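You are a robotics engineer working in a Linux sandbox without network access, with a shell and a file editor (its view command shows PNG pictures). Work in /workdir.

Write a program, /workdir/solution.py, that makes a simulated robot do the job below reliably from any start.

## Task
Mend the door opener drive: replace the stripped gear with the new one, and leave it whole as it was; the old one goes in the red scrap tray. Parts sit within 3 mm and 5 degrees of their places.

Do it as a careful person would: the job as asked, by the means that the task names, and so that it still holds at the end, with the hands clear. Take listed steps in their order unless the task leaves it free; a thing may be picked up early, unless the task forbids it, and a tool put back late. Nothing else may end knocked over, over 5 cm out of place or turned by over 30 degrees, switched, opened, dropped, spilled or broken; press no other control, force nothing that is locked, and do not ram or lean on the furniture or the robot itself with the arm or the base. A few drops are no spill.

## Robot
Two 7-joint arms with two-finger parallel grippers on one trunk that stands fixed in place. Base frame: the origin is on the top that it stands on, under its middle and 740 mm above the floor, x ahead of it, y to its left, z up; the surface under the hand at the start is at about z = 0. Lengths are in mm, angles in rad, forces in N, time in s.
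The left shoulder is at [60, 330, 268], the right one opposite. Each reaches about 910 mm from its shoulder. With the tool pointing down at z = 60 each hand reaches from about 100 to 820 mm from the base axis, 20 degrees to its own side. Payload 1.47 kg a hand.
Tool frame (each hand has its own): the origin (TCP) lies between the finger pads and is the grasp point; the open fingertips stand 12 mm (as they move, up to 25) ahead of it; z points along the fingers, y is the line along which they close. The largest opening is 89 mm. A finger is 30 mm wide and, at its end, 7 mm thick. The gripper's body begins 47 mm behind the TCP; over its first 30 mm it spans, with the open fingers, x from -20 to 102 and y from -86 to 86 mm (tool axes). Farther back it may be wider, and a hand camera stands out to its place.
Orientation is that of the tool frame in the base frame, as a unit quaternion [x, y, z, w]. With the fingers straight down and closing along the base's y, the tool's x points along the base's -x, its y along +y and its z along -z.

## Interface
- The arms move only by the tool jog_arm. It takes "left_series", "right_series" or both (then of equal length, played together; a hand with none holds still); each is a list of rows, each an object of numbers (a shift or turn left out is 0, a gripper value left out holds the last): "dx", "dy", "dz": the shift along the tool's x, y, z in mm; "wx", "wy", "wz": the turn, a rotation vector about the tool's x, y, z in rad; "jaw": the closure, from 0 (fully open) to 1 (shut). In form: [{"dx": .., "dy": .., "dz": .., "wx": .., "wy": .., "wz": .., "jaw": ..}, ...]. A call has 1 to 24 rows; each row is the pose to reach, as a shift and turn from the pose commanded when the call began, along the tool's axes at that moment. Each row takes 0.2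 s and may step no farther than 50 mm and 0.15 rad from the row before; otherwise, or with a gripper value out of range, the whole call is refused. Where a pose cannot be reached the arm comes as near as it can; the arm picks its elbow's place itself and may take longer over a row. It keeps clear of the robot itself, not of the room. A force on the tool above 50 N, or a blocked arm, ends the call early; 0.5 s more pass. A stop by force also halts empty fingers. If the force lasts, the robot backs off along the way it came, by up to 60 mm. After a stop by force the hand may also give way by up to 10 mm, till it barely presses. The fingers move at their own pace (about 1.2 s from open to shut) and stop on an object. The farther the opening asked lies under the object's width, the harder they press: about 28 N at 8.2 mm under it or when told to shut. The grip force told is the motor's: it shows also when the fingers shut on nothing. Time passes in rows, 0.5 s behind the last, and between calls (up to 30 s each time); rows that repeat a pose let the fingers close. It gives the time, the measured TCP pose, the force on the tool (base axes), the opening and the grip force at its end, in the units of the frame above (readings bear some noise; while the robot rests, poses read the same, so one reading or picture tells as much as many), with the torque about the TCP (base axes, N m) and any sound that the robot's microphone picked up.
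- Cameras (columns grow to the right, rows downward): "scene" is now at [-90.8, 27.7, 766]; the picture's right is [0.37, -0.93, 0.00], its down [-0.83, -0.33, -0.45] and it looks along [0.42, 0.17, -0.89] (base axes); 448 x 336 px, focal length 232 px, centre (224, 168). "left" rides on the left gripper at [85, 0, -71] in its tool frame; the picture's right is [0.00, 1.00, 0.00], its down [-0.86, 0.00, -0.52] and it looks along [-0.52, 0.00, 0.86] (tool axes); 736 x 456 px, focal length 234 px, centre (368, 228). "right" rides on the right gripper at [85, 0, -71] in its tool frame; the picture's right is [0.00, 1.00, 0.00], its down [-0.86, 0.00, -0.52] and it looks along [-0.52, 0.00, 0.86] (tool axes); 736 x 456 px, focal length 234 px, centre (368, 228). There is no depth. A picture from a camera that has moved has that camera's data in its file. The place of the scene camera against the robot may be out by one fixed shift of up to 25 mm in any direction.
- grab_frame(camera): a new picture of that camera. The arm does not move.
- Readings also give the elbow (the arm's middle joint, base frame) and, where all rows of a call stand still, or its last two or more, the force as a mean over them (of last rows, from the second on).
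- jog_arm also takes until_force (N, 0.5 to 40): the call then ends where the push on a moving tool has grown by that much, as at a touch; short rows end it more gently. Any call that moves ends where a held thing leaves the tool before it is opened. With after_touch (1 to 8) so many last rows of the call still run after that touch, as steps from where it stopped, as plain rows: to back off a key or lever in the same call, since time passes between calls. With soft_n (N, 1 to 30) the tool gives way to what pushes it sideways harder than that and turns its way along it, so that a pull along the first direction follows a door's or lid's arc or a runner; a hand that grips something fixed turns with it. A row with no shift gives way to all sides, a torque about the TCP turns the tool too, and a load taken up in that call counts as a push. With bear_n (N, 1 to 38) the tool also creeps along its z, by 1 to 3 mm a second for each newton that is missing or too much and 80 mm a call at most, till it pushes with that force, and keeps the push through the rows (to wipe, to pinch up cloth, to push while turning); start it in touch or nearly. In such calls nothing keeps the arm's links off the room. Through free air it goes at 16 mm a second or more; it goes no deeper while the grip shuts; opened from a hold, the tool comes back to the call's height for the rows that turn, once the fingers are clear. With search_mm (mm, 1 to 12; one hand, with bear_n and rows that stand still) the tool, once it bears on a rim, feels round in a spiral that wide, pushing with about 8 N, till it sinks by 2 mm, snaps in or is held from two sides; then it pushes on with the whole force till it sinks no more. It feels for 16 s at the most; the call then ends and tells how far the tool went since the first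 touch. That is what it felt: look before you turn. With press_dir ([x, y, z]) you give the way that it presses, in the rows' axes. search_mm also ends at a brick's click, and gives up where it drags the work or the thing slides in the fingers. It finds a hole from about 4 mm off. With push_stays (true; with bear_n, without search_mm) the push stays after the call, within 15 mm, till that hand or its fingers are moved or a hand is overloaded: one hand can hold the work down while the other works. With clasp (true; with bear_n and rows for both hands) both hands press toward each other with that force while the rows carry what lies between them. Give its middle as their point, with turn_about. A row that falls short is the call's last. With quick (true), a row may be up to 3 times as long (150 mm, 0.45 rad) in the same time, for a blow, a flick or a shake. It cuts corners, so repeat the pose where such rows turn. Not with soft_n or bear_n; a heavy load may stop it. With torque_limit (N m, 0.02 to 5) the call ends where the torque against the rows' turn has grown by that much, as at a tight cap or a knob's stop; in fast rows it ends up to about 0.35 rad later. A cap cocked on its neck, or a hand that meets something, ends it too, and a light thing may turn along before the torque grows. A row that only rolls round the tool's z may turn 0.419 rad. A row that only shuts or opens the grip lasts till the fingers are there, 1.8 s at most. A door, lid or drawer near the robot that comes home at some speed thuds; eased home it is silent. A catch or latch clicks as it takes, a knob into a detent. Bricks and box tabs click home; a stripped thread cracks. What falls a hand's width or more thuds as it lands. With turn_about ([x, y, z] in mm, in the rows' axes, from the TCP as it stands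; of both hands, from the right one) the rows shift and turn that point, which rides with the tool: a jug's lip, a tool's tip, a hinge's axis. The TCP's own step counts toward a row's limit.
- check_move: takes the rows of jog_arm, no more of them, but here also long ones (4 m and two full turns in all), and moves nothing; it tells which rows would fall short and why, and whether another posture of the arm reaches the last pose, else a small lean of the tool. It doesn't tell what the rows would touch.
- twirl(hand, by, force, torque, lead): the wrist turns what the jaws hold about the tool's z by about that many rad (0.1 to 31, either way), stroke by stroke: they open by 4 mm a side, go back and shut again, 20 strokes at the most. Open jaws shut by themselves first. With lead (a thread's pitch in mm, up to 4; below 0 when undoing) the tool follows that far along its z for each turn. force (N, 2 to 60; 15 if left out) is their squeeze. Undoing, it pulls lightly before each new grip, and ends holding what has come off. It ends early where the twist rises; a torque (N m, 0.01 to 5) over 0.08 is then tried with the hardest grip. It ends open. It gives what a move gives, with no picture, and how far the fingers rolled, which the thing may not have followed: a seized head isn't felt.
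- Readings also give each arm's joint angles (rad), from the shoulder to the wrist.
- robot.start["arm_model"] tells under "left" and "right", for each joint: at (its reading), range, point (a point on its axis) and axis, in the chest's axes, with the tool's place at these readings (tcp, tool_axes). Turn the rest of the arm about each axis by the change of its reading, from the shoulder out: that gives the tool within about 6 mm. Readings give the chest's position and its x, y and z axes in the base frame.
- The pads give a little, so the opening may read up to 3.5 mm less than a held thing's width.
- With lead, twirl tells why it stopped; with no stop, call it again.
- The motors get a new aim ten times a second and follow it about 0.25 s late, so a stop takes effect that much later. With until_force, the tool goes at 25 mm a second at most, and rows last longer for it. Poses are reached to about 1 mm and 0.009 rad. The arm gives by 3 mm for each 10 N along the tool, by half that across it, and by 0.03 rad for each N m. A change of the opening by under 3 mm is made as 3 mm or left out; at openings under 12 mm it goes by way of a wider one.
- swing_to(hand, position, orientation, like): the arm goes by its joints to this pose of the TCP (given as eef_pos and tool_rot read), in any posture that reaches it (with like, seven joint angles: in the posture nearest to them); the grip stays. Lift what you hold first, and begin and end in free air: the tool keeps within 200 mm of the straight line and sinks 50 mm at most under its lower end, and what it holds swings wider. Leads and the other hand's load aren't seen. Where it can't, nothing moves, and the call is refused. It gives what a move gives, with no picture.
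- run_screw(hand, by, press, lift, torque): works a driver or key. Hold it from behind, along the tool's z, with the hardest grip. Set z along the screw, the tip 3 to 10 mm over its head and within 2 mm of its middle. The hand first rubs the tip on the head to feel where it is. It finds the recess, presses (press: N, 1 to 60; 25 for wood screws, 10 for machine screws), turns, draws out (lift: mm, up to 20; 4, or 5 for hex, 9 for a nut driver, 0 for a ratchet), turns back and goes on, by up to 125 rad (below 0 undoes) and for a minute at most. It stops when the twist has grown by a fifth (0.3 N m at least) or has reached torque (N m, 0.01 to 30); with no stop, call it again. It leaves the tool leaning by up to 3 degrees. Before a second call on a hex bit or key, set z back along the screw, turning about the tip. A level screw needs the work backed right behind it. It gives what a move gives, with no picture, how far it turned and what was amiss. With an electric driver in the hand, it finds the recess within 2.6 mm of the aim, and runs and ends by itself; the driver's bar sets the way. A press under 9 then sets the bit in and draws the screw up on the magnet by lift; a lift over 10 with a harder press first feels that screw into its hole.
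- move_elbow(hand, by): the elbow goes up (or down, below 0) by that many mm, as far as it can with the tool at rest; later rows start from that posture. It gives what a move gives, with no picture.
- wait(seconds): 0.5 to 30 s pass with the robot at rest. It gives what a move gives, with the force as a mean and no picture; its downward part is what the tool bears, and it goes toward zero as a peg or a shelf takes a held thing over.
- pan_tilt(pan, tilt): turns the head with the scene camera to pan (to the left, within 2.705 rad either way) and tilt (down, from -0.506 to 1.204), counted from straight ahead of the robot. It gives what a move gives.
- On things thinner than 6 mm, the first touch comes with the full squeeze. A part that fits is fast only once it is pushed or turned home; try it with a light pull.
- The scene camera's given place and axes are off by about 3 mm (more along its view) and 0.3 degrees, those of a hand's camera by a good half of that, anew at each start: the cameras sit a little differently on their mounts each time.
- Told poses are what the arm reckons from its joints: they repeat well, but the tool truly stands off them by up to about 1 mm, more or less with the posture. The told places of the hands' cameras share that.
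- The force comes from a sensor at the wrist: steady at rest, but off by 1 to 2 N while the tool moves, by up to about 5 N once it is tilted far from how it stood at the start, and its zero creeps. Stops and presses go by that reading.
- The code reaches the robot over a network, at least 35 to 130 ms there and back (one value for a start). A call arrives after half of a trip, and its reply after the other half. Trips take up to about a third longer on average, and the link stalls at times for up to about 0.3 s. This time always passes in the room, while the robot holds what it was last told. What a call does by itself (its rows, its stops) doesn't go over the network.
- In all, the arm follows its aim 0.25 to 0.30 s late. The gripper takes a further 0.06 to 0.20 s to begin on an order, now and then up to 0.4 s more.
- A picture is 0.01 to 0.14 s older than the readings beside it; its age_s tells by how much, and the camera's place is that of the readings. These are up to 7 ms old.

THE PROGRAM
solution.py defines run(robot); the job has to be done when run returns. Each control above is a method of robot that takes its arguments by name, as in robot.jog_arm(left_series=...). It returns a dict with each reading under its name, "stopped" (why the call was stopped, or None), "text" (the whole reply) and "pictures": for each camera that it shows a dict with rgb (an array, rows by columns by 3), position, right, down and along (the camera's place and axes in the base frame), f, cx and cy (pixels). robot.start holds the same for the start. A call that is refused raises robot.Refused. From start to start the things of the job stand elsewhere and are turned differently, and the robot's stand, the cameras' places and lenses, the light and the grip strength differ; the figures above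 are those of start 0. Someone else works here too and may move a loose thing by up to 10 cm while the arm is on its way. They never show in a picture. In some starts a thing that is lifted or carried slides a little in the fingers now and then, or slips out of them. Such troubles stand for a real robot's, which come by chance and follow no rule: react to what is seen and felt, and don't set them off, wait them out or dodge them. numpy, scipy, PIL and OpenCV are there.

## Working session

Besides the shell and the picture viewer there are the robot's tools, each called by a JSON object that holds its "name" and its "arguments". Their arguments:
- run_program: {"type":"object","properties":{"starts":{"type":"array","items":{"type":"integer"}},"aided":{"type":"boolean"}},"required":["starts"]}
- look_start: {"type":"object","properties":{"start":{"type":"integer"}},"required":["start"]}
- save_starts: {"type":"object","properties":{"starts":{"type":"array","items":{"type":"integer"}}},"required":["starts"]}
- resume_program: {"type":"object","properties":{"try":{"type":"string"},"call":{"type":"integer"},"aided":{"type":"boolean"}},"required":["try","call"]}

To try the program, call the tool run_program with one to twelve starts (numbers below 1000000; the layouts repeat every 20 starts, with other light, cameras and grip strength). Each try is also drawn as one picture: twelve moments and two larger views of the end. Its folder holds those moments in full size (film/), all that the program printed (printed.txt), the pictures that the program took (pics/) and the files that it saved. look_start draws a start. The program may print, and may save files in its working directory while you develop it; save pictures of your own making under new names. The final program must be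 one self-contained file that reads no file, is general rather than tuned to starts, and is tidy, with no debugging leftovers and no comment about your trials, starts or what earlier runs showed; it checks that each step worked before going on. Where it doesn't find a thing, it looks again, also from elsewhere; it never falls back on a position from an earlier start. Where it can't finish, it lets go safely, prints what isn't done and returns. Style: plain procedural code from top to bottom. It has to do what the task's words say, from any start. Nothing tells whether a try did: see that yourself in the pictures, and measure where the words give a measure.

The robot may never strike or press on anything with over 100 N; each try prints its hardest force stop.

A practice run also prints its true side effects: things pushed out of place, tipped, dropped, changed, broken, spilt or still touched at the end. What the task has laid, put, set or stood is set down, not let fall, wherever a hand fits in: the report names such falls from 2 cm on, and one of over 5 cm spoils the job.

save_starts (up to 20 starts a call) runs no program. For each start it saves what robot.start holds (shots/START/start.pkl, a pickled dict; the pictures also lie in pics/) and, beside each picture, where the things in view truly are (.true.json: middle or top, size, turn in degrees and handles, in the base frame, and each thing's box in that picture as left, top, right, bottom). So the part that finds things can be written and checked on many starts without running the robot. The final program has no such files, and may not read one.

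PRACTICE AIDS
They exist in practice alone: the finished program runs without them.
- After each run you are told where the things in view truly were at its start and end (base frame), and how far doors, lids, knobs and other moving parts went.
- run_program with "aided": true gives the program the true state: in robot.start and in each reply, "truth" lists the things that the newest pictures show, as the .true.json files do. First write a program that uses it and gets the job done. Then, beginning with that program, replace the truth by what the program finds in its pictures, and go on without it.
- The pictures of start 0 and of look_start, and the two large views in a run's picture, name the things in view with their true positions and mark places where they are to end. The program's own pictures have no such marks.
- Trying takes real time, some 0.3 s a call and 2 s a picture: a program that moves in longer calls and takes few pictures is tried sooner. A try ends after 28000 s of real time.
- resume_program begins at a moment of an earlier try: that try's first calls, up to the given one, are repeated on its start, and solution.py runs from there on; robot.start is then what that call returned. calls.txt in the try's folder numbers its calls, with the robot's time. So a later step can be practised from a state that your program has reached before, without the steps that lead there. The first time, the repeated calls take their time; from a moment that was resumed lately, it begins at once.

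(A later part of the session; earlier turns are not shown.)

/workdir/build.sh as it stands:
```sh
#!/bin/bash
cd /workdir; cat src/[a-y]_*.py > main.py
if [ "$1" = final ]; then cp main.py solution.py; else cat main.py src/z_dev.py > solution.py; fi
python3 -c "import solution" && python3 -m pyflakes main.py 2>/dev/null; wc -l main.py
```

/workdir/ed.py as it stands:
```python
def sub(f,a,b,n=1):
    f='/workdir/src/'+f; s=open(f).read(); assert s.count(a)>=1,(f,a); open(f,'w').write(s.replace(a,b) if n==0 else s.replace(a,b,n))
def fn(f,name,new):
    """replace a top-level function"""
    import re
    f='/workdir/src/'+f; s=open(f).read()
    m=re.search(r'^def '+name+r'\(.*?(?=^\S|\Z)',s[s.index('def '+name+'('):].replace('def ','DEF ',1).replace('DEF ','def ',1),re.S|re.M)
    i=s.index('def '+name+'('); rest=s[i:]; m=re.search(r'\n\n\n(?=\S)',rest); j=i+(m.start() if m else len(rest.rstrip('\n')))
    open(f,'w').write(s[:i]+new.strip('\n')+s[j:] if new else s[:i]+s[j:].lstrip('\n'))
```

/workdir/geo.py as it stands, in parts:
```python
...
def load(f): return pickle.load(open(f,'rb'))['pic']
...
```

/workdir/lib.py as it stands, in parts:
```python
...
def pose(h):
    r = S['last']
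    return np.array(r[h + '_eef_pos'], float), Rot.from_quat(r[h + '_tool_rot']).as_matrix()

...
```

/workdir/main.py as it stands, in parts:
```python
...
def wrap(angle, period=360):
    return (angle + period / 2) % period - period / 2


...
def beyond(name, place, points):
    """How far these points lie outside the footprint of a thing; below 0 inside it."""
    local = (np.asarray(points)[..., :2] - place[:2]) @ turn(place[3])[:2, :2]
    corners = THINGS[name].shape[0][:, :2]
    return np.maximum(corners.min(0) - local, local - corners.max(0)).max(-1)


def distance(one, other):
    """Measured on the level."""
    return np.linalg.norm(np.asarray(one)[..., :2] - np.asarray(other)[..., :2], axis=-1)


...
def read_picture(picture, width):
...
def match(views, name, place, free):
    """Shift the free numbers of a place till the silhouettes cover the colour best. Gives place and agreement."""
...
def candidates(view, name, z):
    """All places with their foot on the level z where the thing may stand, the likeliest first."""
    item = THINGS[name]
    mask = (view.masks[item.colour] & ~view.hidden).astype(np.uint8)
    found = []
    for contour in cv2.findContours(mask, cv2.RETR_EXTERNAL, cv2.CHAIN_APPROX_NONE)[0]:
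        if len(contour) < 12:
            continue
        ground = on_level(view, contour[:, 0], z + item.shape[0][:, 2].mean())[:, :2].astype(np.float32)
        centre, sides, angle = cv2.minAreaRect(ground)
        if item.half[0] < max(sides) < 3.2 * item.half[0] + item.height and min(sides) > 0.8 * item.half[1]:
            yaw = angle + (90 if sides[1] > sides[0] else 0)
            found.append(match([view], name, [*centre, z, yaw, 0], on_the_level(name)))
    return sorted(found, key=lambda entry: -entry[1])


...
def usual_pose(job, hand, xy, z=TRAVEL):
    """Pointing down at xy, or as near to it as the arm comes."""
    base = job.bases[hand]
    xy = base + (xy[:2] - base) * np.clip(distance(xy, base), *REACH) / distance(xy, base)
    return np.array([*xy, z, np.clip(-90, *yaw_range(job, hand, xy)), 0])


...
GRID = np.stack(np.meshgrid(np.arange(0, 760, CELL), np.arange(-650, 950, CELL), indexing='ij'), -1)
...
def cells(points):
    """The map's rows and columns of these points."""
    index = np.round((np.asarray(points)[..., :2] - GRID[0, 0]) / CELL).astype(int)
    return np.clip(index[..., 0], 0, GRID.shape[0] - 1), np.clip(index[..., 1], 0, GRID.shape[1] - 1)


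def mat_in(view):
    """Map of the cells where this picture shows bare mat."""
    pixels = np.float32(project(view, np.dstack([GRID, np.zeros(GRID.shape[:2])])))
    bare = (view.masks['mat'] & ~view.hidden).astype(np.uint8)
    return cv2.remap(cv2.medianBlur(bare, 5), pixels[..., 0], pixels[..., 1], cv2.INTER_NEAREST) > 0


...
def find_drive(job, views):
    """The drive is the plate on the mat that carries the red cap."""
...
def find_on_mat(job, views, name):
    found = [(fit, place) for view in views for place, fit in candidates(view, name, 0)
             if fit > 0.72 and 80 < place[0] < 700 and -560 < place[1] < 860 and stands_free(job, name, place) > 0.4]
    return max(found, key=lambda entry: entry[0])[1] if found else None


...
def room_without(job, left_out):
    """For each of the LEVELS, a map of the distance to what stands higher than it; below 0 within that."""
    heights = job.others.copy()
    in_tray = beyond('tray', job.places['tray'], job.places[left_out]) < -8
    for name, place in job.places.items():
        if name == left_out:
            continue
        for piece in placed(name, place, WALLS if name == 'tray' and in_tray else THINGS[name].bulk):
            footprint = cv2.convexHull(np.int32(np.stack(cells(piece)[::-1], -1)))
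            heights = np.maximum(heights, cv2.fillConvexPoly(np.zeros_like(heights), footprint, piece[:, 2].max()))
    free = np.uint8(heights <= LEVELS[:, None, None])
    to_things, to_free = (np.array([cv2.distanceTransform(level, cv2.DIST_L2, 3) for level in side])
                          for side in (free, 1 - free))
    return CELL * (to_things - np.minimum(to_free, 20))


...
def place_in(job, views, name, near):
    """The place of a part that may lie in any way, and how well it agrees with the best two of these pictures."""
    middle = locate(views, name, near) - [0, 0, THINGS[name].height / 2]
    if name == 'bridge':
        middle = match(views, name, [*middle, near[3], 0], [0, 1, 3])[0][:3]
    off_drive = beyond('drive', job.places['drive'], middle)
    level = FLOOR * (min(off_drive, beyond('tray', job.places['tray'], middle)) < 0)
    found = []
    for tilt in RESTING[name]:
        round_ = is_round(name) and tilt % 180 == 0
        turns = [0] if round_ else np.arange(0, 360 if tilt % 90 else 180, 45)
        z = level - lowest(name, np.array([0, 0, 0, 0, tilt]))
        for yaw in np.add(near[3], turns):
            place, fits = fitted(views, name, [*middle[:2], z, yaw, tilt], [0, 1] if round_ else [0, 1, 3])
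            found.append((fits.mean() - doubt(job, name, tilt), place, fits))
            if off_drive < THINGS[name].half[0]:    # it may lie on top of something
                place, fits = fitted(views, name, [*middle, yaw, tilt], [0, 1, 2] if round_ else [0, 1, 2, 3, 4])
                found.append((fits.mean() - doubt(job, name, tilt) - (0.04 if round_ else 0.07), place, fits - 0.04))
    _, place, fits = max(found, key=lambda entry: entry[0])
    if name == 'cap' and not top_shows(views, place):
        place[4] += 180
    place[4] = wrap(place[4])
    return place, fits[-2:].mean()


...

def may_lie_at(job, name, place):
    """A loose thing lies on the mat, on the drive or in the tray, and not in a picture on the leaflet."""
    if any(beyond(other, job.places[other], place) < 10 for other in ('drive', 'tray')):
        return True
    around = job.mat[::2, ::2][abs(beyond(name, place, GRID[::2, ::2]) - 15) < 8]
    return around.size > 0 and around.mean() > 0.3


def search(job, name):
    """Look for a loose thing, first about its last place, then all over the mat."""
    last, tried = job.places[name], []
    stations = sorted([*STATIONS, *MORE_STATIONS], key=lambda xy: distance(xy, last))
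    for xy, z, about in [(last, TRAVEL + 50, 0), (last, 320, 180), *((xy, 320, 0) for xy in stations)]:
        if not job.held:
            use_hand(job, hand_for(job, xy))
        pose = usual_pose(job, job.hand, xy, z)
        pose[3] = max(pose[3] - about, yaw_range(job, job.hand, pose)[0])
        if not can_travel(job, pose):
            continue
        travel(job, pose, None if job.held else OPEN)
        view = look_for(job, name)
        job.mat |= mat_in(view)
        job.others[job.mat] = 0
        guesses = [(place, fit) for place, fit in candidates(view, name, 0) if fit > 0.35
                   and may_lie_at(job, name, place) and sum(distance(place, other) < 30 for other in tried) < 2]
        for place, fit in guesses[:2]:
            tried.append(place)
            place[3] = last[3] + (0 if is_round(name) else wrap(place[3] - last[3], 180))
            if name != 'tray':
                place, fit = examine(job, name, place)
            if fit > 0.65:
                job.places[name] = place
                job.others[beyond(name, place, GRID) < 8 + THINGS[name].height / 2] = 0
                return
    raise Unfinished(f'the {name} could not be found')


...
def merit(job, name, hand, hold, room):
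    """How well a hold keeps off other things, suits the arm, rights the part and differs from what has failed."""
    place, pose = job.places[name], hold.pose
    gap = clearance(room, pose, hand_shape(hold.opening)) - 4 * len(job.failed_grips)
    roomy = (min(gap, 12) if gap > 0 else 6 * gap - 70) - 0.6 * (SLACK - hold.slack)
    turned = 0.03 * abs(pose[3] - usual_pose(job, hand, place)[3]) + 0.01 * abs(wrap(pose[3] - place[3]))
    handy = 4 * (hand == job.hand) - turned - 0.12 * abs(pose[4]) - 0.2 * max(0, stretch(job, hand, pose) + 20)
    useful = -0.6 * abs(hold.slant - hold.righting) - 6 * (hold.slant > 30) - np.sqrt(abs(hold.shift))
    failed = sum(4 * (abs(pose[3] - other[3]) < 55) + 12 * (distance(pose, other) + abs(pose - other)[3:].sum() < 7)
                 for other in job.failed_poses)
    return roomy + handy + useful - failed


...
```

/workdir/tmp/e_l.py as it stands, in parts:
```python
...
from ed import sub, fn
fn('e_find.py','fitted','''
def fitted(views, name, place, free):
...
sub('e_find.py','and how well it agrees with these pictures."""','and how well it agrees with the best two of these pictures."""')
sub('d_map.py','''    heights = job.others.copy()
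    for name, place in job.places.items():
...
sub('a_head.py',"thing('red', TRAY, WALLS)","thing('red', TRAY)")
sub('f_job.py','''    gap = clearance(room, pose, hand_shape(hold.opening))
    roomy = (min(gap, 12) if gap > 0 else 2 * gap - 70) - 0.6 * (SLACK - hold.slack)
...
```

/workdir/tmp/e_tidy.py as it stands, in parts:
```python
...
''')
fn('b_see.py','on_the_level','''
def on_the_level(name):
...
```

View /workdir/runs/031_start101/film.png

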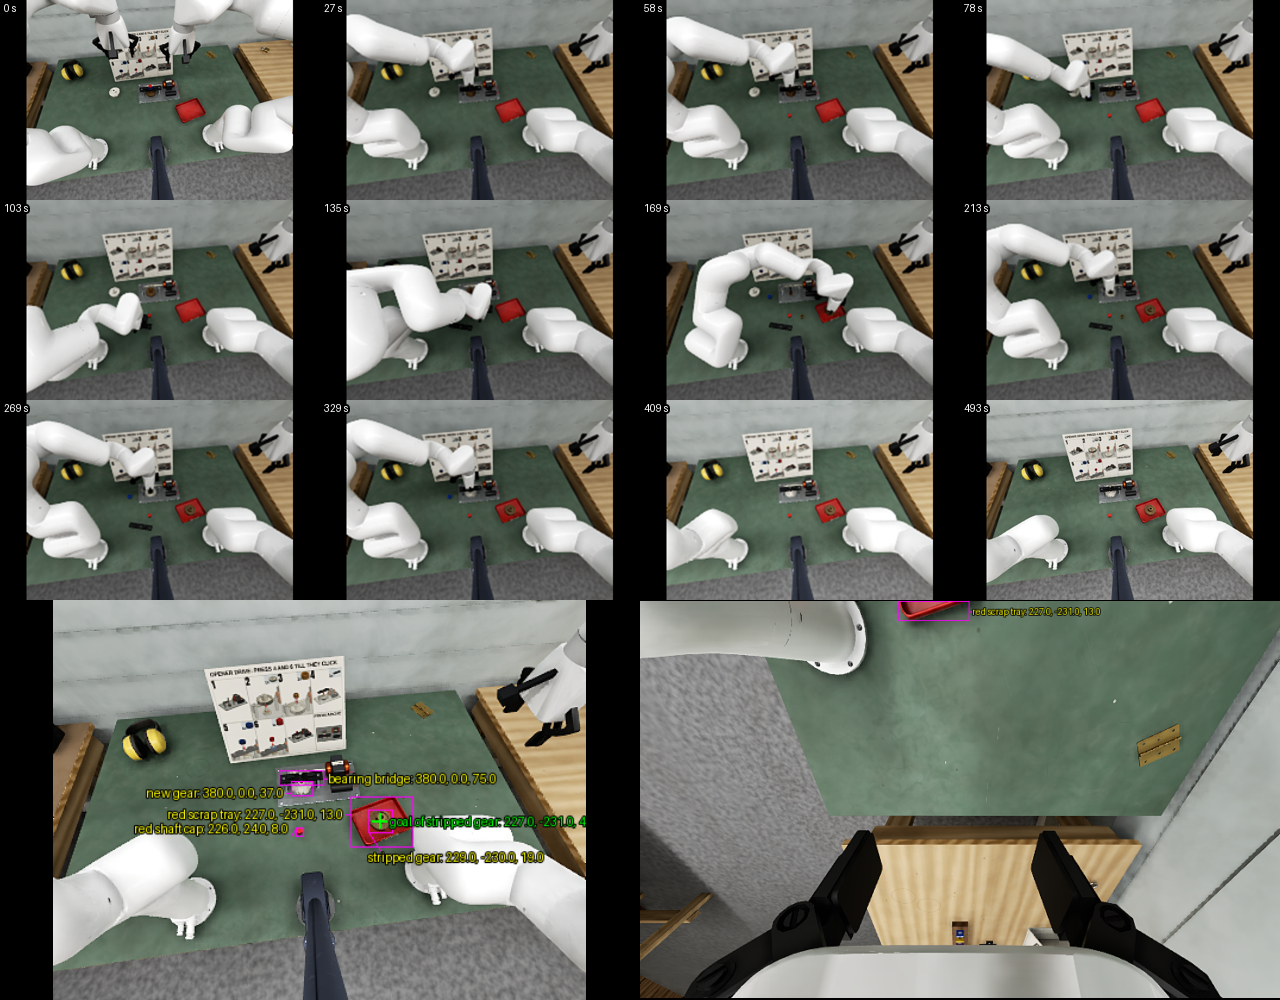

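```bash
cd /workdir && grep -E "   hold|   spot|examine |examined|survey" runs/031_start105/log.txt | grep -v "<" | tr -s ' ' | cut -c1-150 | sed -n '5,14p'; cat > tmp/t11.py <<'E'
import sys,pickle,numpy as np,cv2,glob
sys.path.insert(0,'/workdir'); import main as m
d=pickle.load(open('runs/031_start105/v131.pkl','rb')); v=m.read_picture(d['pic'],88.8)
for p,f in m.candidates(v,'stripped gear',0)[:6]: print(p.round(1),round(f,2))
print(m.match([v],'stripped gear',[336,-310,4,0,0],[0,1]))
a=v.rgb.copy(); b=v.rgb.copy(); b[v.masks['brown']]=(0,255,255)
d2=pickle.load(open('runs/031_start105/v137.pkl','rb'))
cv2.imwrite('tmp/m.png',np.hstack([cv2.resize(x,None,fx=.6,fy=.6) for x in (a,b,d2['pic']['rgb'])])[:,:,::-1])
for f in sorted(glob.glob('runs/031_*/map.npy')):
    mat=np.load(f)[0].astype(float); print(f[9:18],mat[240::4].mean(1).round(2))
E
python3 tmp/t11.py
```

```text
 survey {'drive': array([327. , 48.3, 0. , -90. , 0. ]), 'tray': array([ 334. , -314.2, 0. , 124. , 0. ]), 'new gear': array([349.3, 356.6, 0. , 90. ,
 spot [ 165. 85. 26.9 -106.8 0. ] slant 0.0
 spot [300. 204.6 26.1 -90. 0. ] slant 0.0
 spot [ 165.2 -34.6 26.3 -114. 0. ] slant 0.0
 spot [ 179.8 -170.4 26.3 -116.5 0. ] slant 0.0
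 spot [ 210. -110. 42.1 -111.2 0. ] slant 0.0
 hold left [ 206.5 -113.9 45.6 -111.2 20. ] w 26 slack 18 shift 0 twist 0 slant 20
 spot [ 335.5 -307.4 49.7 -242. 20. ] slant 20.0
 examine stripped gear [ 336.5 -312.1 0. -242. 0. ]
 examined [ 335.3 -310.3 4. -242. 0. ] 0.88
[ 635.2 -465.7    0.    30.1    0. ] 0.72
(array([ 336.9209404 , -311.09409332,    4.        ,    0.        ,
          0.        ]), np.float64(0.9434051192806903))
start100/ [0.45 0.45 0.44 0.44 0.44 0.44 0.42 0.4  0.39 0.38 0.38 0.38 0.39 0.4
 0.41 0.42]
start101/ [0.48 0.47 0.47 0.46 0.46 0.45 0.43 0.42 0.41 0.42 0.45 0.46 0.54 0.56
 0.55 0.56]
start102/ [0.39 0.39 0.4  0.42 0.44 0.45 0.45 0.43 0.43 0.43 0.   0.   0.   0.
 0.   0.  ]
start103/ [0.41 0.4  0.41 0.41 0.41 0.4  0.38 0.36 0.35 0.35 0.37 0.37 0.38 0.39
 0.42 0.42]
start104/ [0.46 0.44 0.43 0.42 0.42 0.43 0.49 0.52 0.54 0.56 0.58 0.59 0.6  0.6
 0.6  0.  ]
start105/ [0.44 0.42 0.42 0.49 0.52 0.53 0.55 0.57 0.57 0.56 0.57 0.59 0.61 0.65
 0.42 0.  ]
start106/ [0.49 0.47 0.46 0.46 0.45 0.45 0.43 0.42 0.4  0.4  0.42 0.43 0.45 0.48
 0.47 0.45]
start107/ [0.48 0.47 0.46 0.46 0.46 0.44 0.43 0.41 0.42 0.43 0.48 0.53 0.56 0.57
 0.57 0.59]
start96/m [0.47 0.46 0.45 0.45 0.45 0.44 0.43 0.41 0.41 0.42 0.42 0.42 0.44 0.47
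 0.45 0.51]
start97/m [0.46 0.46 0.46 0.45 0.45 0.44 0.42 0.41 0.4  0.42 0.45 0.46 0.48 0.49
 0.51 0.51]
start98/m [0.44 0.42 0.4  0.4  0.44 0.46 0.48 0.49 0.51 0.53 0.54 0.54 0.54 0.55
 0.55 0.  ]
start99/m [0.48 0.48 0.47 0.46 0.46 0.46 0.44 0.43 0.42 0.42 0.43 0.44 0.45 0.47
 0.48 0.47]
```

View /workdir/tmp/m.png

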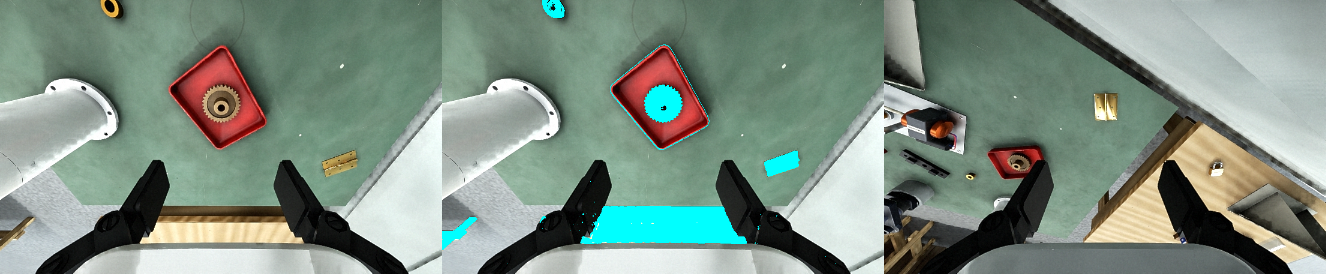

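```bash
cd /workdir && python3 - <<'E'
from ed import *
sub('b_see.py','cv2.RETR_EXTERNAL','cv2.RETR_LIST')
sub('d_map.py','''    heights = job.others.copy()
''','''    heights = job.others.copy()
    heights[np.flatnonzero(job.mat.mean(axis=1) > 0.1)[-1]:] = 1000      # the wall behind the mat
''')
fn('e_find.py','may_lie_at','''
def may_lie_at(job, name, place, fit):
    """A loose thing lies on the drive, in the tray or on the mat, and hardly where something else was seen before."""
    if any(beyond(other, job.places[other], place) < 10 for other in ('drive', 'tray')):
        return fit > 0.35
    around = job.mat[::2, ::2][abs(beyond(name, place, GRID[::2, ::2]) - 15) < 8]
    return around.size > 0 and around.mean() > 0.3 and fit > (0.82 if job.others[cells(place)] else 0.35)
''')
sub('e_find.py','''        guesses = [(place, fit) for place, fit in candidates(view, name, 0) if fit > 0.35
                   and may_lie_at(job, name, place) and sum(distance(place, other) < 30 for other in tried) < 2]
''','''        guesses = [(place, fit) for place, fit in candidates(view, name, 0)
                   if may_lie_at(job, name, place, fit) and sum(distance(place, other) < 30 for other in tried) < 2]
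''')
sub('e_find.py','''    place[4] = wrap(place[4])
    return place, fits[-2:].mean()
''','''    if abs(wrap(place[3] - near[3])) > 90:      # the same place, told with the nearer yaw
        place[3:] = place[3] - 180, -place[4]
    place[4] = wrap(place[4])
    return place, fits[-2:].mean()
''')
sub('f_job.py','''    turned = 0.03 * abs(pose[3] - usual_pose(job, hand, place)[3]) + 0.01 * abs(wrap(pose[3] - place[3]))
''','''    swapped = (0.17 if name == 'bridge' else 0.01) * abs(wrap(pose[3] - place[3]))      # keeps its ends as they were
    turned = 0.03 * abs(pose[3] - usual_pose(job, hand, place)[3]) + swapped
''')
E
./build.sh; awk 'length>118' main.py; cat tmp/t7.py; python3 - <<'E'
import sys,pickle,numpy as np,time
sys.path.insert(0,'/workdir'); import main as m
d=pickle.load(open('runs/031_start105/v131.pkl','rb')); v=m.read_picture(d['pic'],88.8)
for p,f in m.candidates(v,'stripped gear',0)[:6]: print(p.round(1),round(f,2))
mp=np.load('runs/031_start105/map.npy').astype(float); print('others at hinge',mp[1][m.cells([635,-465])], 'wall x',np.flatnonzero(mp[0].mean(1)>0.1)[-1]*2.5)
E
```

```text
1234 main.py
import sys, pickle, glob, numpy as np, cv2
from multiprocessing import Pool
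from types import SimpleNamespace as NS
sys.path.insert(0,'/workdir')
import main as M
np.set_printoptions(suppress=True,precision=1,linewidth=200)
def one(f):
    d=pickle.load(open(f,'rb')); t=d['truth']
    if not t or not d['views']: return None
    views=[NS(**v) for v in d['views']]
    for v in views: v.masks=M.colour_masks(v.rgb)
    for v in views:
        if d['name']=='cap': v.hidden=M.own_hand(v,88.8); M.hide(v,'tray',d['tray'])
    job=NS(places={'drive':d['drive'],'tray':d['tray']},failed_tilts=[])
    p,fit=M.place_in(job,views,d['name'],d['near'])
    mid=p[:3]+[0,0,M.THINGS[d['name']].height/2]
    e=np.linalg.norm(mid-t['centre']); tl=abs(abs(p[4])-t['tilt'])
    if d['name'] in('collar','pinion'): tl=min(tl,abs(180-abs(p[4])-t['tilt']))
    return f[14:],d['name'],p,fit,e,tl,t['centre'],t['tilt']
if __name__=='__main__':
    fs=sorted(f for r in sys.argv[1:] for f in glob.glob(f'/workdir/runs/{r}_start*/ex_*.pkl'))
    with Pool(2) as P: R=[r for r in P.map(one,fs) if r]
    bad=[r for r in R if (r[4]>5 or r[5]>15 or r[3]<0.7)]
    print(len(R),'cases',len(bad),'off')
    for r in bad: print(r[0],r[2],'fit %.2f err %.1f'%(r[3],r[4]),'true',r[6],r[7])
[ 336.8 -312.1    0.    97.4    0. ] 0.92
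[ 635.2 -465.7    0.    30.1    0. ] 0.72
others at hinge 125.0 wall x 740.0
```

```bash
cd /workdir && sed -i 's/failed_tilts/failed_grips/' tmp/t7.py && cat > tmp/t12.py <<'E'
import sys,glob,re,pickle,time,numpy as np,cv2
from types import SimpleNamespace as NS
from multiprocessing import Pool
sys.path.insert(0,'/workdir'); import main as m
def one(f):
    L=open(f).read().split('\n'); ns=[int(l.split()[0]) for l in L if 'PIC survey' in l]
    sv=[l for l in L if l.startswith('   survey')][0]
    old={k:np.array(v.split(','),float) for k,v in re.findall(r"'([a-z ]+)': array\(\[(.*?)\]",sv)}
    views=[m.read_picture(pickle.load(open(f.replace('log.txt','v%03d.pkl'%n),'rb'))['pic'],88.8) for n in ns]
    t=time.process_time(); job=NS(mat=np.any([m.mat_in(v) for v in views],axis=0))
    new={'drive':m.find_drive(job,views),'tray':m.find_on_mat(job,views,'tray'),'new gear':m.find_on_mat(job,views,'new gear')}
    return f[5:17],len(ns),max(float(m.distance(new[k],old[k])) for k in old),time.process_time()-t
if __name__=='__main__':
    fs=sorted(sum((glob.glob('runs/%s_*/log.txt'%r) for r in sys.argv[1:]),[]))
    with Pool(2) as P: R=P.map(one,fs)
    print(len(R),'max diff',max(r[2] for r in R),'max views',max(r[1] for r in R),'max t',max(r[3] for r in R),[r for r in R if r[2]>1])
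    T=[]
    for f in fs[-8:]:
        mat,oth=np.load(f.replace('log.txt','map.npy')).astype(float)
        im=np.dstack([oth>0,mat>0,oth>=280])*np.array([200,120,255]); T.append(np.uint8(im)[::-1,::-1][::2,::2])
    cv2.imwrite('tmp/m.png',np.vstack([np.hstack(T[:4]),np.hstack(T[4:])]))
E
python3 tmp/t12.py 025 028 031
```

```text
36 max diff 0.0652412897226203 max views 4 max t 1.3884166049999997 []
```

View /workdir/tmp/m.png

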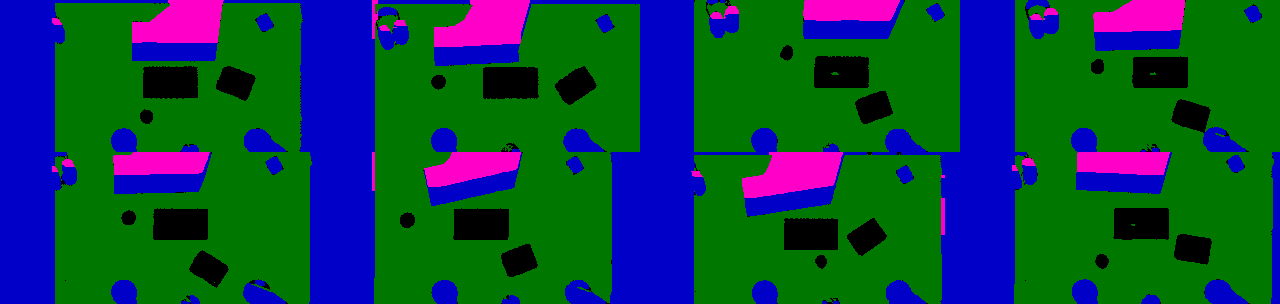

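```bash
cd /workdir; timeout 570 python3 tmp/t7.py 019 020 021 022 023 024 2>&1 | cut -c1-170 | tail -8
```

```text
27 cases 0 off
```

{"name": "run_program", "arguments": {"starts": [108,109,110,111,112,113,114,115,116,117,118,119]}}

```text
start 108: the program ran to its end; ended at 386 s after 256 calls; force stops 0; side effects: none; picture: runs/032_start108/film.png
truly, at the start (base frame, mm): new gear middle [446.0, 272.0, 15.0], turned -134.0 degrees; blue limit pinion middle [380.0, 100.0, 82.0], turned -90.0 degrees; bearing bridge middle [380.0, 100.0, 75.0], turned -90.0 degrees; red shaft cap middle [380.0, 100.0, 97.0], turned -90.0 degrees; stripped gear middle [380.0, 100.0, 37.0], turned -90.0 degrees; scrap tray top [335.0, -248.0, 4.0], turned -114.0 degrees; red scrap tray middle [335.0, -248.0, 13.0], turned -114.0 degrees; leaflet middle [659.0, 122.0, 133.0], turned -88.0 degrees
truly, at the end (base frame, mm): new gear middle [380.0, 99.0, 37.0], turned -134.0 degrees; bearing bridge middle [380.0, 100.0, 75.0], turned -90.0 degrees; red shaft cap middle [380.0, 100.0, 97.0], turned -89.0 degrees; stripped gear middle [327.0, -243.0, 19.0], turned -106.0 degrees; scrap tray top [335.0, -248.0, 4.0], turned -114.0 degrees; leaflet middle [659.0, 122.0, 133.0], turned -88.0 degrees; red scrap tray middle [335.0, -248.0, 13.0], turned -114.0 degrees
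The drive is mended, and the stripped gear lies in the tray.

start 109: the program ran to its end; ended at 487 s after 314 calls; force stops 0; side effects: none; picture: runs/032_start109/film.png
truly, at the start (base frame, mm): new gear middle [303.0, 529.0, 15.0], turned -7.0 degrees; blue limit pinion middle [330.0, 300.0, 82.0], turned -90.0 degrees; bearing bridge middle [330.0, 300.0, 75.0], turned -90.0 degrees; red shaft cap middle [330.0, 300.0, 97.0], turned -90.0 degrees; stripped gear middle [330.0, 300.0, 37.0], turned -90.0 degrees; scrap tray top [177.0, -9.0, 4.0], turned -76.0 degrees; leaflet middle [595.0, 320.0, 133.0], turned -92.0 degrees; red scrap tray middle [177.0, -9.0, 13.0], turned -76.0 degrees
truly, at the end (base frame, mm): new gear middle [330.0, 300.0, 37.0], turned -8.0 degrees; bearing bridge middle [330.0, 300.0, 75.0], turned -90.0 degrees; red shaft cap middle [330.0, 300.0, 97.0], turned -90.0 degrees; stripped gear middle [178.0, -10.0, 19.0], turned -107.0 degrees; scrap tray top [177.0, -9.0, 4.0], turned -76.0 degrees; leaflet middle [595.0, 320.0, 133.0], turned -92.0 degrees; red scrap tray middle [177.0, -9.0, 13.0], turned -76.0 degrees
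@168 the bridge slipped out of the fingers
@202 the bridge slipped out of the fingers
The drive is mended, and the stripped gear lies in the tray.

start 110: the program ran to its end; ended at 392 s after 256 calls; force stops 0; side effects: none; picture: runs/032_start110/film.png
truly, at the start (base frame, mm): new gear middle [325.0, 491.0, 15.0], turned 89.0 degrees; blue limit pinion middle [330.0, 300.0, 82.0], turned -90.0 degrees; bearing bridge middle [330.0, 300.0, 75.0], turned -90.0 degrees; red shaft cap middle [330.0, 300.0, 97.0], turned -90.0 degrees; stripped gear middle [330.0, 300.0, 37.0], turned -90.0 degrees; scrap tray top [228.0, 10.0, 4.0], turned -121.0 degrees; leaflet middle [615.0, 392.0, 133.0], turned -93.0 degrees; red scrap tray middle [228.0, 10.0, 13.0], turned -121.0 degrees
truly, at the end (base frame, mm): new gear middle [330.0, 300.0, 37.0], turned 92.0 degrees; bearing bridge middle [330.0, 300.0, 75.0], turned -90.0 degrees; red shaft cap middle [330.0, 300.0, 97.0], turned -90.0 degrees; stripped gear middle [228.0, 11.0, 19.0], turned -102.0 degrees; scrap tray top [228.0, 10.0, 4.0], turned -121.0 degrees; leaflet middle [615.0, 392.0, 133.0], turned -93.0 degrees; red scrap tray middle [228.0, 10.0, 13.0], turned -121.0 degrees
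The drive is mended, and the stripped gear lies in the tray.

start 111: the program ran to its end; ended at 525 s after 321 calls; force stops 0; side effects: none; picture: runs/032_start111/film.png
truly, at the start (base frame, mm): new gear middle [287.0, 279.0, 15.0], turned 67.0 degrees; blue limit pinion middle [330.0, 50.0, 82.0], turned -90.0 degrees; bearing bridge middle [330.0, 50.0, 75.0], turned -90.0 degrees; red shaft cap middle [330.0, 50.0, 97.0], turned -90.0 degrees; stripped gear middle [330.0, 50.0, 37.0], turned -90.0 degrees; scrap tray top [235.0, -246.0, 4.0], turned -102.0 degrees; leaflet middle [607.0, 45.0, 133.0], turned -88.0 degrees; red scrap tray middle [235.0, -246.0, 13.0], turned -102.0 degrees
truly, at the end (base frame, mm): new gear middle [330.0, 50.0, 37.0], turned -156.0 degrees; bearing bridge middle [330.0, 50.0, 75.0], turned -90.0 degrees; red shaft cap middle [330.0, 50.0, 97.0], turned -90.0 degrees; stripped gear middle [235.0, -246.0, 19.0], turned -114.0 degrees; scrap tray top [235.0, -246.0, 4.0], turned -102.0 degrees; leaflet middle [607.0, 45.0, 133.0], turned -88.0 degrees; red scrap tray middle [235.0, -246.0, 13.0], turned -102.0 degrees
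@112 the new gear is no longer where it was
The drive is mended, and the stripped gear lies in the tray.

start 112: the program ran to its end; ended at 438 s after 274 calls; force stops 0; side effects: none; picture: runs/032_start112/film.png
truly, at the start (base frame, mm): new gear middle [336.0, 473.0, 15.0], turned -109.0 degrees; blue limit pinion middle [330.0, 300.0, 82.0], turned -90.0 degrees; bearing bridge middle [330.0, 300.0, 75.0], turned -90.0 degrees; red shaft cap middle [330.0, 300.0, 97.0], turned -90.0 degrees; stripped gear middle [330.0, 300.0, 37.0], turned -90.0 degrees; scrap tray top [197.0, -7.0, 4.0], turned -53.0 degrees; leaflet middle [614.0, 403.0, 133.0], turned -91.0 degrees; red scrap tray middle [197.0, -7.0, 13.0], turned -53.0 degrees
truly, at the end (base frame, mm): new gear middle [330.0, 300.0, 37.0], turned -37.0 degrees; blue limit pinion middle [330.0, 299.0, 82.0], turned -90.0 degrees; bearing bridge middle [330.0, 300.0, 75.0], turned -90.0 degrees; red shaft cap middle [330.0, 300.0, 97.0], turned -90.0 degrees; stripped gear middle [197.0, -5.0, 19.0], turned -108.0 degrees; scrap tray top [197.0, -7.0, 4.0], turned -53.0 degrees; leaflet middle [614.0, 403.0, 133.0], turned -91.0 degrees; red scrap tray middle [197.0, -7.0, 13.0], turned -53.0 degrees
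@106 the new gear is no longer where it was
The drive is mended, and the stripped gear lies in the tray.

start 113: the program ran to its end; ended at 462 s after 290 calls; force stops 0; side effects: none; picture: runs/032_start113/film.png
truly, at the start (base frame, mm): new gear middle [182.0, 203.0, 15.0], turned 171.0 degrees; blue limit pinion middle [330.0, 200.0, 82.0], turned -90.0 degrees; bearing bridge middle [330.0, 200.0, 75.0], turned -90.0 degrees; red shaft cap middle [330.0, 200.0, 97.0], turned -90.0 degrees; stripped gear middle [330.0, 200.0, 37.0], turned -90.0 degrees; scrap tray top [169.0, 1.0, 4.0], turned -67.0 degrees; leaflet middle [589.0, 119.0, 133.0], turned -88.0 degrees; red scrap tray middle [169.0, 1.0, 13.0], turned -67.0 degrees
truly, at the end (base frame, mm): new gear middle [330.0, 200.0, 37.0], turned 157.0 degrees; bearing bridge middle [330.0, 200.0, 75.0], turned -90.0 degrees; red shaft cap middle [330.0, 200.0, 97.0], turned -92.0 degrees; stripped gear middle [168.0, 1.0, 19.0], turned -112.0 degrees; scrap tray top [169.0, 1.0, 4.0], turned -67.0 degrees; leaflet middle [589.0, 119.0, 133.0], turned -88.0 degrees; red scrap tray middle [169.0, 1.0, 13.0], turned -67.0 degrees
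The drive is mended, and the stripped gear lies in the tray.

start 114: the program ran to its end; ended at 432 s after 251 calls; force stops 0; side effects: none; picture: runs/032_start114/film.png
truly, at the start (base frame, mm): new gear middle [259.0, 227.0, 15.0], turned 30.0 degrees; blue limit pinion middle [330.0, 50.0, 82.0], turned -90.0 degrees; bearing bridge middle [330.0, 50.0, 75.0], turned -90.0 degrees; red shaft cap middle [330.0, 50.0, 97.0], turned -90.0 degrees; stripped gear middle [330.0, 50.0, 37.0], turned -90.0 degrees; scrap tray top [247.0, -243.0, 4.0], turned -113.0 degrees; red scrap tray middle [247.0, -243.0, 13.0], turned -113.0 degrees; leaflet middle [598.0, -1.0, 133.0], turned -92.0 degrees
truly, at the end (base frame, mm): new gear middle [330.0, 50.0, 37.0], turned 18.0 degrees; bearing bridge middle [330.0, 50.0, 75.0], turned -90.0 degrees; red shaft cap middle [330.0, 50.0, 97.0], turned -90.0 degrees; stripped gear middle [249.0, -242.0, 19.0], turned -106.0 degrees; scrap tray top [247.0, -243.0, 4.0], turned -113.0 degrees; leaflet middle [598.0, -1.0, 133.0], turned -92.0 degrees; red scrap tray middle [247.0, -243.0, 13.0], turned -113.0 degrees
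The drive is mended, and the stripped gear lies in the tray.

start 115: the program ran to its end; ended at 418 s after 258 calls; force stops 0; side effects: none; picture: runs/032_start115/film.png
truly, at the start (base frame, mm): new gear middle [469.0, 255.0, 15.0], turned -111.0 degrees; blue limit pinion middle [380.0, 0.0, 82.0], turned -90.0 degrees; bearing bridge middle [380.0, 0.0, 75.0], turned -90.0 degrees; red shaft cap middle [380.0, 0.0, 97.0], turned -90.0 degrees; stripped gear middle [380.0, 0.0, 37.0], turned -90.0 degrees; scrap tray top [261.0, -323.0, 4.0], turned -71.0 degrees; leaflet middle [654.0, 72.0, 133.0], turned -93.0 degrees; red scrap tray middle [261.0, -323.0, 13.0], turned -71.0 degrees
truly, at the end (base frame, mm): new gear middle [380.0, -1.0, 37.0], turned -109.0 degrees; bearing bridge middle [380.0, 0.0, 75.0], turned -90.0 degrees; red shaft cap middle [380.0, 0.0, 97.0], turned -90.0 degrees; stripped gear middle [252.0, -298.0, 19.0], turned -112.0 degrees; scrap tray top [261.0, -323.0, 4.0], turned -71.0 degrees; leaflet middle [654.0, 72.0, 133.0], turned -93.0 degrees; red scrap tray middle [261.0, -323.0, 13.0], turned -71.0 degrees
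The drive is mended, and the stripped gear lies in the tray.

start 116: the program ran to its end; ended at 376 s after 244 calls; force stops 0; side effects: none; picture: runs/032_start116/film.png
truly, at the start (base frame, mm): new gear middle [426.0, 309.0, 15.0], turned -20.0 degrees; blue limit pinion middle [380.0, 100.0, 82.0], turned -90.0 degrees; bearing bridge middle [380.0, 100.0, 75.0], turned -90.0 degrees; red shaft cap middle [380.0, 100.0, 97.0], turned -90.0 degrees; stripped gear middle [380.0, 100.0, 37.0], turned -90.0 degrees; scrap tray top [179.0, -88.0, 4.0], turned -122.0 degrees; leaflet middle [648.0, 170.0, 133.0], turned -89.0 degrees; red scrap tray middle [179.0, -88.0, 13.0], turned -122.0 degrees
truly, at the end (base frame, mm): new gear middle [380.0, 100.0, 37.0], turned -20.0 degrees; bearing bridge middle [380.0, 100.0, 75.0], turned -90.0 degrees; red shaft cap middle [380.0, 100.0, 97.0], turned -91.0 degrees; stripped gear middle [179.0, -87.0, 19.0], turned -114.0 degrees; scrap tray top [179.0, -88.0, 4.0], turned -122.0 degrees; leaflet middle [648.0, 170.0, 133.0], turned -89.0 degrees; red scrap tray middle [179.0, -88.0, 13.0], turned -122.0 degrees
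The drive is mended, and the stripped gear lies in the tray.

start 117: the program ran to its end; ended at 415 s after 250 calls; force stops 0; side effects: none; picture: runs/032_start117/film.png
truly, at the start (base frame, mm): new gear middle [415.0, 517.0, 15.0], turned 76.0 degrees; blue limit pinion middle [380.0, 200.0, 82.0], turned -90.0 degrees; bearing bridge middle [380.0, 200.0, 75.0], turned -90.0 degrees; red shaft cap middle [380.0, 200.0, 97.0], turned -90.0 degrees; stripped gear middle [380.0, 200.0, 37.0], turned -90.0 degrees; scrap tray top [220.0, -37.0, 4.0], turned -69.0 degrees; red scrap tray middle [220.0, -37.0, 13.0], turned -69.0 degrees; leaflet middle [625.0, 211.0, 133.0], turned -78.0 degrees
truly, at the end (base frame, mm): new gear middle [380.0, 199.0, 37.0], turned 84.0 degrees; bearing bridge middle [380.0, 200.0, 75.0], turned -90.0 degrees; red shaft cap middle [380.0, 200.0, 97.0], turned -90.0 degrees; stripped gear middle [221.0, -35.0, 19.0], turned -107.0 degrees; scrap tray top [220.0, -37.0, 4.0], turned -69.0 degrees; leaflet middle [625.0, 211.0, 133.0], turned -78.0 degrees; red scrap tray middle [220.0, -37.0, 13.0], turned -69.0 degrees
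The drive is mended, and the stripped gear lies in the tray.

start 118: the program ran to its end; ended at 458 s after 274 calls; force stops 0; side effects: none; picture: runs/032_start118/film.png
truly, at the start (base frame, mm): new gear middle [214.0, 49.0, 15.0], turned 126.0 degrees; blue limit pinion middle [330.0, 150.0, 82.0], turned -90.0 degrees; bearing bridge middle [330.0, 150.0, 75.0], turned -90.0 degrees; red shaft cap middle [330.0, 150.0, 97.0], turned -90.0 degrees; stripped gear middle [330.0, 150.0, 37.0], turned -90.0 degrees; scrap tray top [333.0, -171.0, 4.0], turned -55.0 degrees; leaflet middle [559.0, 222.0, 133.0], turned -81.0 degrees; red scrap tray middle [333.0, -171.0, 13.0], turned -55.0 degrees
truly, at the end (base frame, mm): new gear middle [330.0, 150.0, 37.0], turned -157.0 degrees; blue limit pinion middle [330.0, 150.0, 82.0], turned -90.0 degrees; bearing bridge middle [330.0, 150.0, 75.0], turned -90.0 degrees; red shaft cap middle [330.0, 150.0, 97.0], turned -91.0 degrees; stripped gear middle [333.0, -169.0, 19.0], turned -102.0 degrees; scrap tray top [333.0, -171.0, 4.0], turned -55.0 degrees; leaflet middle [559.0, 222.0, 133.0], turned -81.0 degrees; red scrap tray middle [333.0, -171.0, 13.0], turned -55.0 degrees
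@102 the new gear is no longer where it was
The drive is mended, and the stripped gear lies in the tray.

start 119: the program ran to its end; ended at 462 s after 280 calls; force stops 0; side effects: none; picture: runs/032_start119/film.png
truly, at the start (base frame, mm): new gear middle [213.0, 244.0, 15.0], turned 102.0 degrees; blue limit pinion middle [380.0, 100.0, 82.0], turned -90.0 degrees; bearing bridge middle [380.0, 100.0, 75.0], turned -90.0 degrees; red shaft cap middle [380.0, 100.0, 97.0], turned -90.0 degrees; stripped gear middle [380.0, 100.0, 37.0], turned -90.0 degrees; scrap tray top [273.0, -198.0, 4.0], turned -99.0 degrees; red scrap tray middle [273.0, -198.0, 13.0], turned -99.0 degrees; leaflet middle [649.0, 159.0, 133.0], turned -93.0 degrees
truly, at the end (base frame, mm): new gear middle [380.0, 100.0, 37.0], turned 102.0 degrees; bearing bridge middle [380.0, 100.0, 75.0], turned -90.0 degrees; red shaft cap middle [380.0, 100.0, 97.0], turned -91.0 degrees; stripped gear middle [275.0, -197.0, 19.0], turned -108.0 degrees; scrap tray top [273.0, -198.0, 4.0], turned -99.0 degrees; leaflet middle [649.0, 159.0, 133.0], turned -93.0 degrees; red scrap tray middle [273.0, -198.0, 13.0], turned -99.0 degrees
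The drive is mended, and the stripped gear lies in the tray.
```

```bash
cd /workdir; for f in runs/0{13,14,18,20,25,28,31,32}_start*/log.txt; do awk -v f="${f:5:12}" '/^==/{p=$0} /jaws<grasp/{g=$0; sub(/.*w /,"",g); t0=$2} /left the tool/{s=$0; sub(/ F .*/,"",s); r=$0; sub(/.*stopped in /,"",r); sub(/ \(.*/,"",r); print f, p, "|", s, r, "| grip", g, "held", $2-t0 "s"}' $f; done | tr -s ' ' | cut -c1-150; grep -E "bridge" -A22 runs/032_start109/log.txt | grep -E "examined|!!" | tr -s ' '
```

```text
013_start49/ == collar shaft | 121 207.0 rise<take_off_mat l [390.1 443.8 67.9] row 6 | grip 22.8 held 1.6s
013_start49/ == bridge shaft | 159 263.6 travel<put_on_shaft l [392.1 16. 152.6] row 4 | grip 30.0 held 5.1s
013_start55/ == stripped gear tray | 95 160.6 rise<take_off_mat l [ 225.2 -140.5 102.4] row 8 | grip 26.1 held 2.3s
013_start58/ == cap mat | 25 34.3 travel<set_down<put_on_mat l [315.4 300.4 152.1] row 8 | grip 20.8 held 5.8s
014_start55/ == bridge mat | 59 87.9 lower<set_down<put_on_mat l [210.1 -95.2 128. ] row 7 | grip 30.0 held 9.2s
014_start55/ == stripped gear tray | 169 252.3 lower<set_down<put_on_mat l [315.2 218.2 126.3] row 7 | grip 26.1 held 6.3s
014_start55/ == stripped gear tray | 438 621.7 rise<pick_up l [329.8 294.2 111. ] row 9 | grip 25.5 held 2.4s
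018_start48/ == bridge mat | 59 89.0 travel<set_down<put_on_mat l [328.6 296.5 152.8] row 10 | grip 29.9 held 6.8s
018_start55/ == pinion mat | 45 60.8 lower<set_down<put_on_mat l [374.8 146.2 135.3] row 5 | grip 29.7 held 5.5s
020_start65/ == bridge mat | 58 92.7 lower<set_down<put_on_mat l [ 164.5 -109.6 132.6] row 6 | grip 30.0 held 9.1s
020_start65/ == new gear shaft | 601 877.4 rise<withdraw l [406.5 441.7 211.1] row 9 | grip 25.9 held 2.3s
020_start65/ == new gear shaft | !! Setback the left arm did not get where it was sent: stopped in row 9 (left hand): the held thing left the tool; th
020_start68/ == new gear shaft | 121 192.4 rise<pick_up l [446.4 272.4 99.5] row 8 | grip 25.4 held 2.2s
020_start71/ == stripped gear tray | 87 150.3 rise<take_off_shaft l [330.4 49.8 96.1] row 6 | grip 26.0 held 1.8s
025_start74/ == bridge mat | 56 92.0 lower<set_down<put_on_mat l [165.6 -33.6 131.8] row 5 | grip 30.0 held 8.8s
025_start74/ == bridge shaft | 173 292.8 travel<put_on_shaft l [275.8 23.3 151.8] row 7 | grip 30.0 held 5.6s
025_start74/ == cap shaft | 268 431.8 rise<pick_up l [179.8 101. 75.5] row 7 | grip 20.8 held 1.9s
025_start76/ == cap shaft | 231 367.2 travel<put_on_shaft l [293.1 100.3 151.5] row 4 | grip 20.7 held 5.1s
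028_start94/ == collar mat | 74 115.8 travel<set_down<put_on_mat l [338.2 186.4 151.3] row 7 | grip 22.8 held 4.7s
031_start100 == bridge mat | 59 89.8 travel<set_down<put_on_mat l [270.4 505.4 151.4] row 13 | grip 29.9 held 7.3s
031_start101 == pinion shaft | 216 370.9 travel<put_on_shaft l [379.6 32.5 151.5] row 6 | grip 29.6 held 6.5s
031_start96/ == bridge mat | 59 95.2 lower<set_down<put_on_mat l [330.4 384.7 56.6] row 24 | grip 30.0 held 14.2s
031_start96/ == bridge shaft | 184 298.0 rise<pick_up l [331.7 383.9 41.8] row 2 | grip 30.0 held 1.3s
032_start109 == bridge shaft | 168 278.7 rise<pick_up l [344.7 -6.9 128.7] row 12 | grip 30.0 held 3.7s
032_start109 == bridge shaft | 202 327.6 rise<pick_up l [352.1 -2.9 42.5] row 2 | grip 30.0 held 1.4s
!! Setback the bridge slipped out of the fingers
 examined [351.4 -1.1 0. -87.4 0. ] 0.9
!! Setback the bridge slipped out of the fingers
 examined [350.6 -0.8 0. -86. 0. ] 0.9
```

```bash
cd /workdir && ./build.sh final && cp solution.py tmp/solution_final_a.py && python3 -m pyflakes solution.py; python3 -m pycodestyle --max-line-length=118 solution.py 2>&1 | head; awk 'length>118' solution.py | wc -l; grep -nE "open\(|pickle|truth|import |_log|_D\b|imwrite|sleep" solution.py; echo ---; grep -nE "#" solution.py | grep -v -- "-----" | sed 's/^\([0-9]*\):.*# /\1: /' ; echo ---; python3 - <<'E'
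import ast,re
s=open('/workdir/solution.py').read(); t=ast.parse(s)
for n in t.body:
    names=[n.name] if isinstance(n,(ast.FunctionDef,ast.ClassDef)) else [x.id for tg in getattr(n,'targets',[]) for x in ast.walk(tg) if isinstance(x,ast.Name)]
    for k in names:
        if len(re.findall(r'\b'+k+r'\b',s))<2: print('unused',k)
E
```

```text
1234 main.py
python3.13: No module named pycodestyle
0
10:from functools import lru_cache
11:from types import SimpleNamespace
13:import cv2
14:import numpy as np
15:from scipy.optimize import minimize
16:from scipy.spatial.transform import Rotation
---
46: shape: convex pieces that show in the thing's colour; bulk: those that the hand must keep off;
47: seat: height of its foot on the shaft; face: height over its foot of the face round its bore;
48: width, grip: the jaws' opening on it and the fingertips' height over its foot.
70: thickness of the drive's plate and of the tray's bottom
255: the fingertips stand this far ahead of the TCP
256: the jaws' largest opening
257: at this height of the TCP, hand and load clear the drive
258: of the wrist from the arm's foot
259: its least and its usual height
550: Other things on the mat count as rising steeply from the side that faces the robot, as the leaflet does.
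588: the wall behind the mat
619: The tilts at which a part comes to rest on the level, as far as its silhouette tells them apart.
728: it may lie on top of something
734: the same place, told with the nearer yaw
792: the hand's body stays clear of the mat between the first and the last
793: the jaws open so much wider than the part; where room is short, half of it
810: a small part is taken low down, however it lies
815: a gear that lies upside down is taken by its rim
869: keeps its ends as they were
902: it does not lie on its side after all
992: its place is known by feel, so this shows the camera's error
1028: the part will be taken again from the other side
1138: let go over the shaft, so it can be felt there
1177: from another posture there may be a way after all
1214: each hand's commanded pose
1215: the part in the fingers, and how it sits there
1216: the camera's error on each part in the fingers
1218: maps: bare mat, and the height of other things
1219: the hand's poses and the part's tilts at setbacks
---
unused run
python3.13: No module named pyflakes
```

```bash
cd /workdir && python3 - <<'E'
import ast,builtins,symtable,sys
s=open('solution.py').read(); import solution as m
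def walk(t):
    for y in t.get_symbols():
        if t.get_type()!='module' and y.is_global() and not hasattr(m,y.get_name()) and not hasattr(builtins,y.get_name()): print('undefined',t.get_name(),y.get_name())
    for c in t.get_children(): walk(c)
walk(symtable.symtable(s,'s','exec'))
for n in ast.parse(s).body:
    if isinstance(n,ast.FunctionDef):
        st={x.id for x in ast.walk(n) if isinstance(x,ast.Name) and isinstance(x.ctx,ast.Store)}|{a.arg for a in n.args.args}
        ld={x.id for x in ast.walk(n) if isinstance(x,ast.Name) and isinstance(x.ctx,ast.Load)}
        if st-ld-{'_'}: print('unused local',n.name,st-ld)
print('checked')
E
```

```text
checked
```

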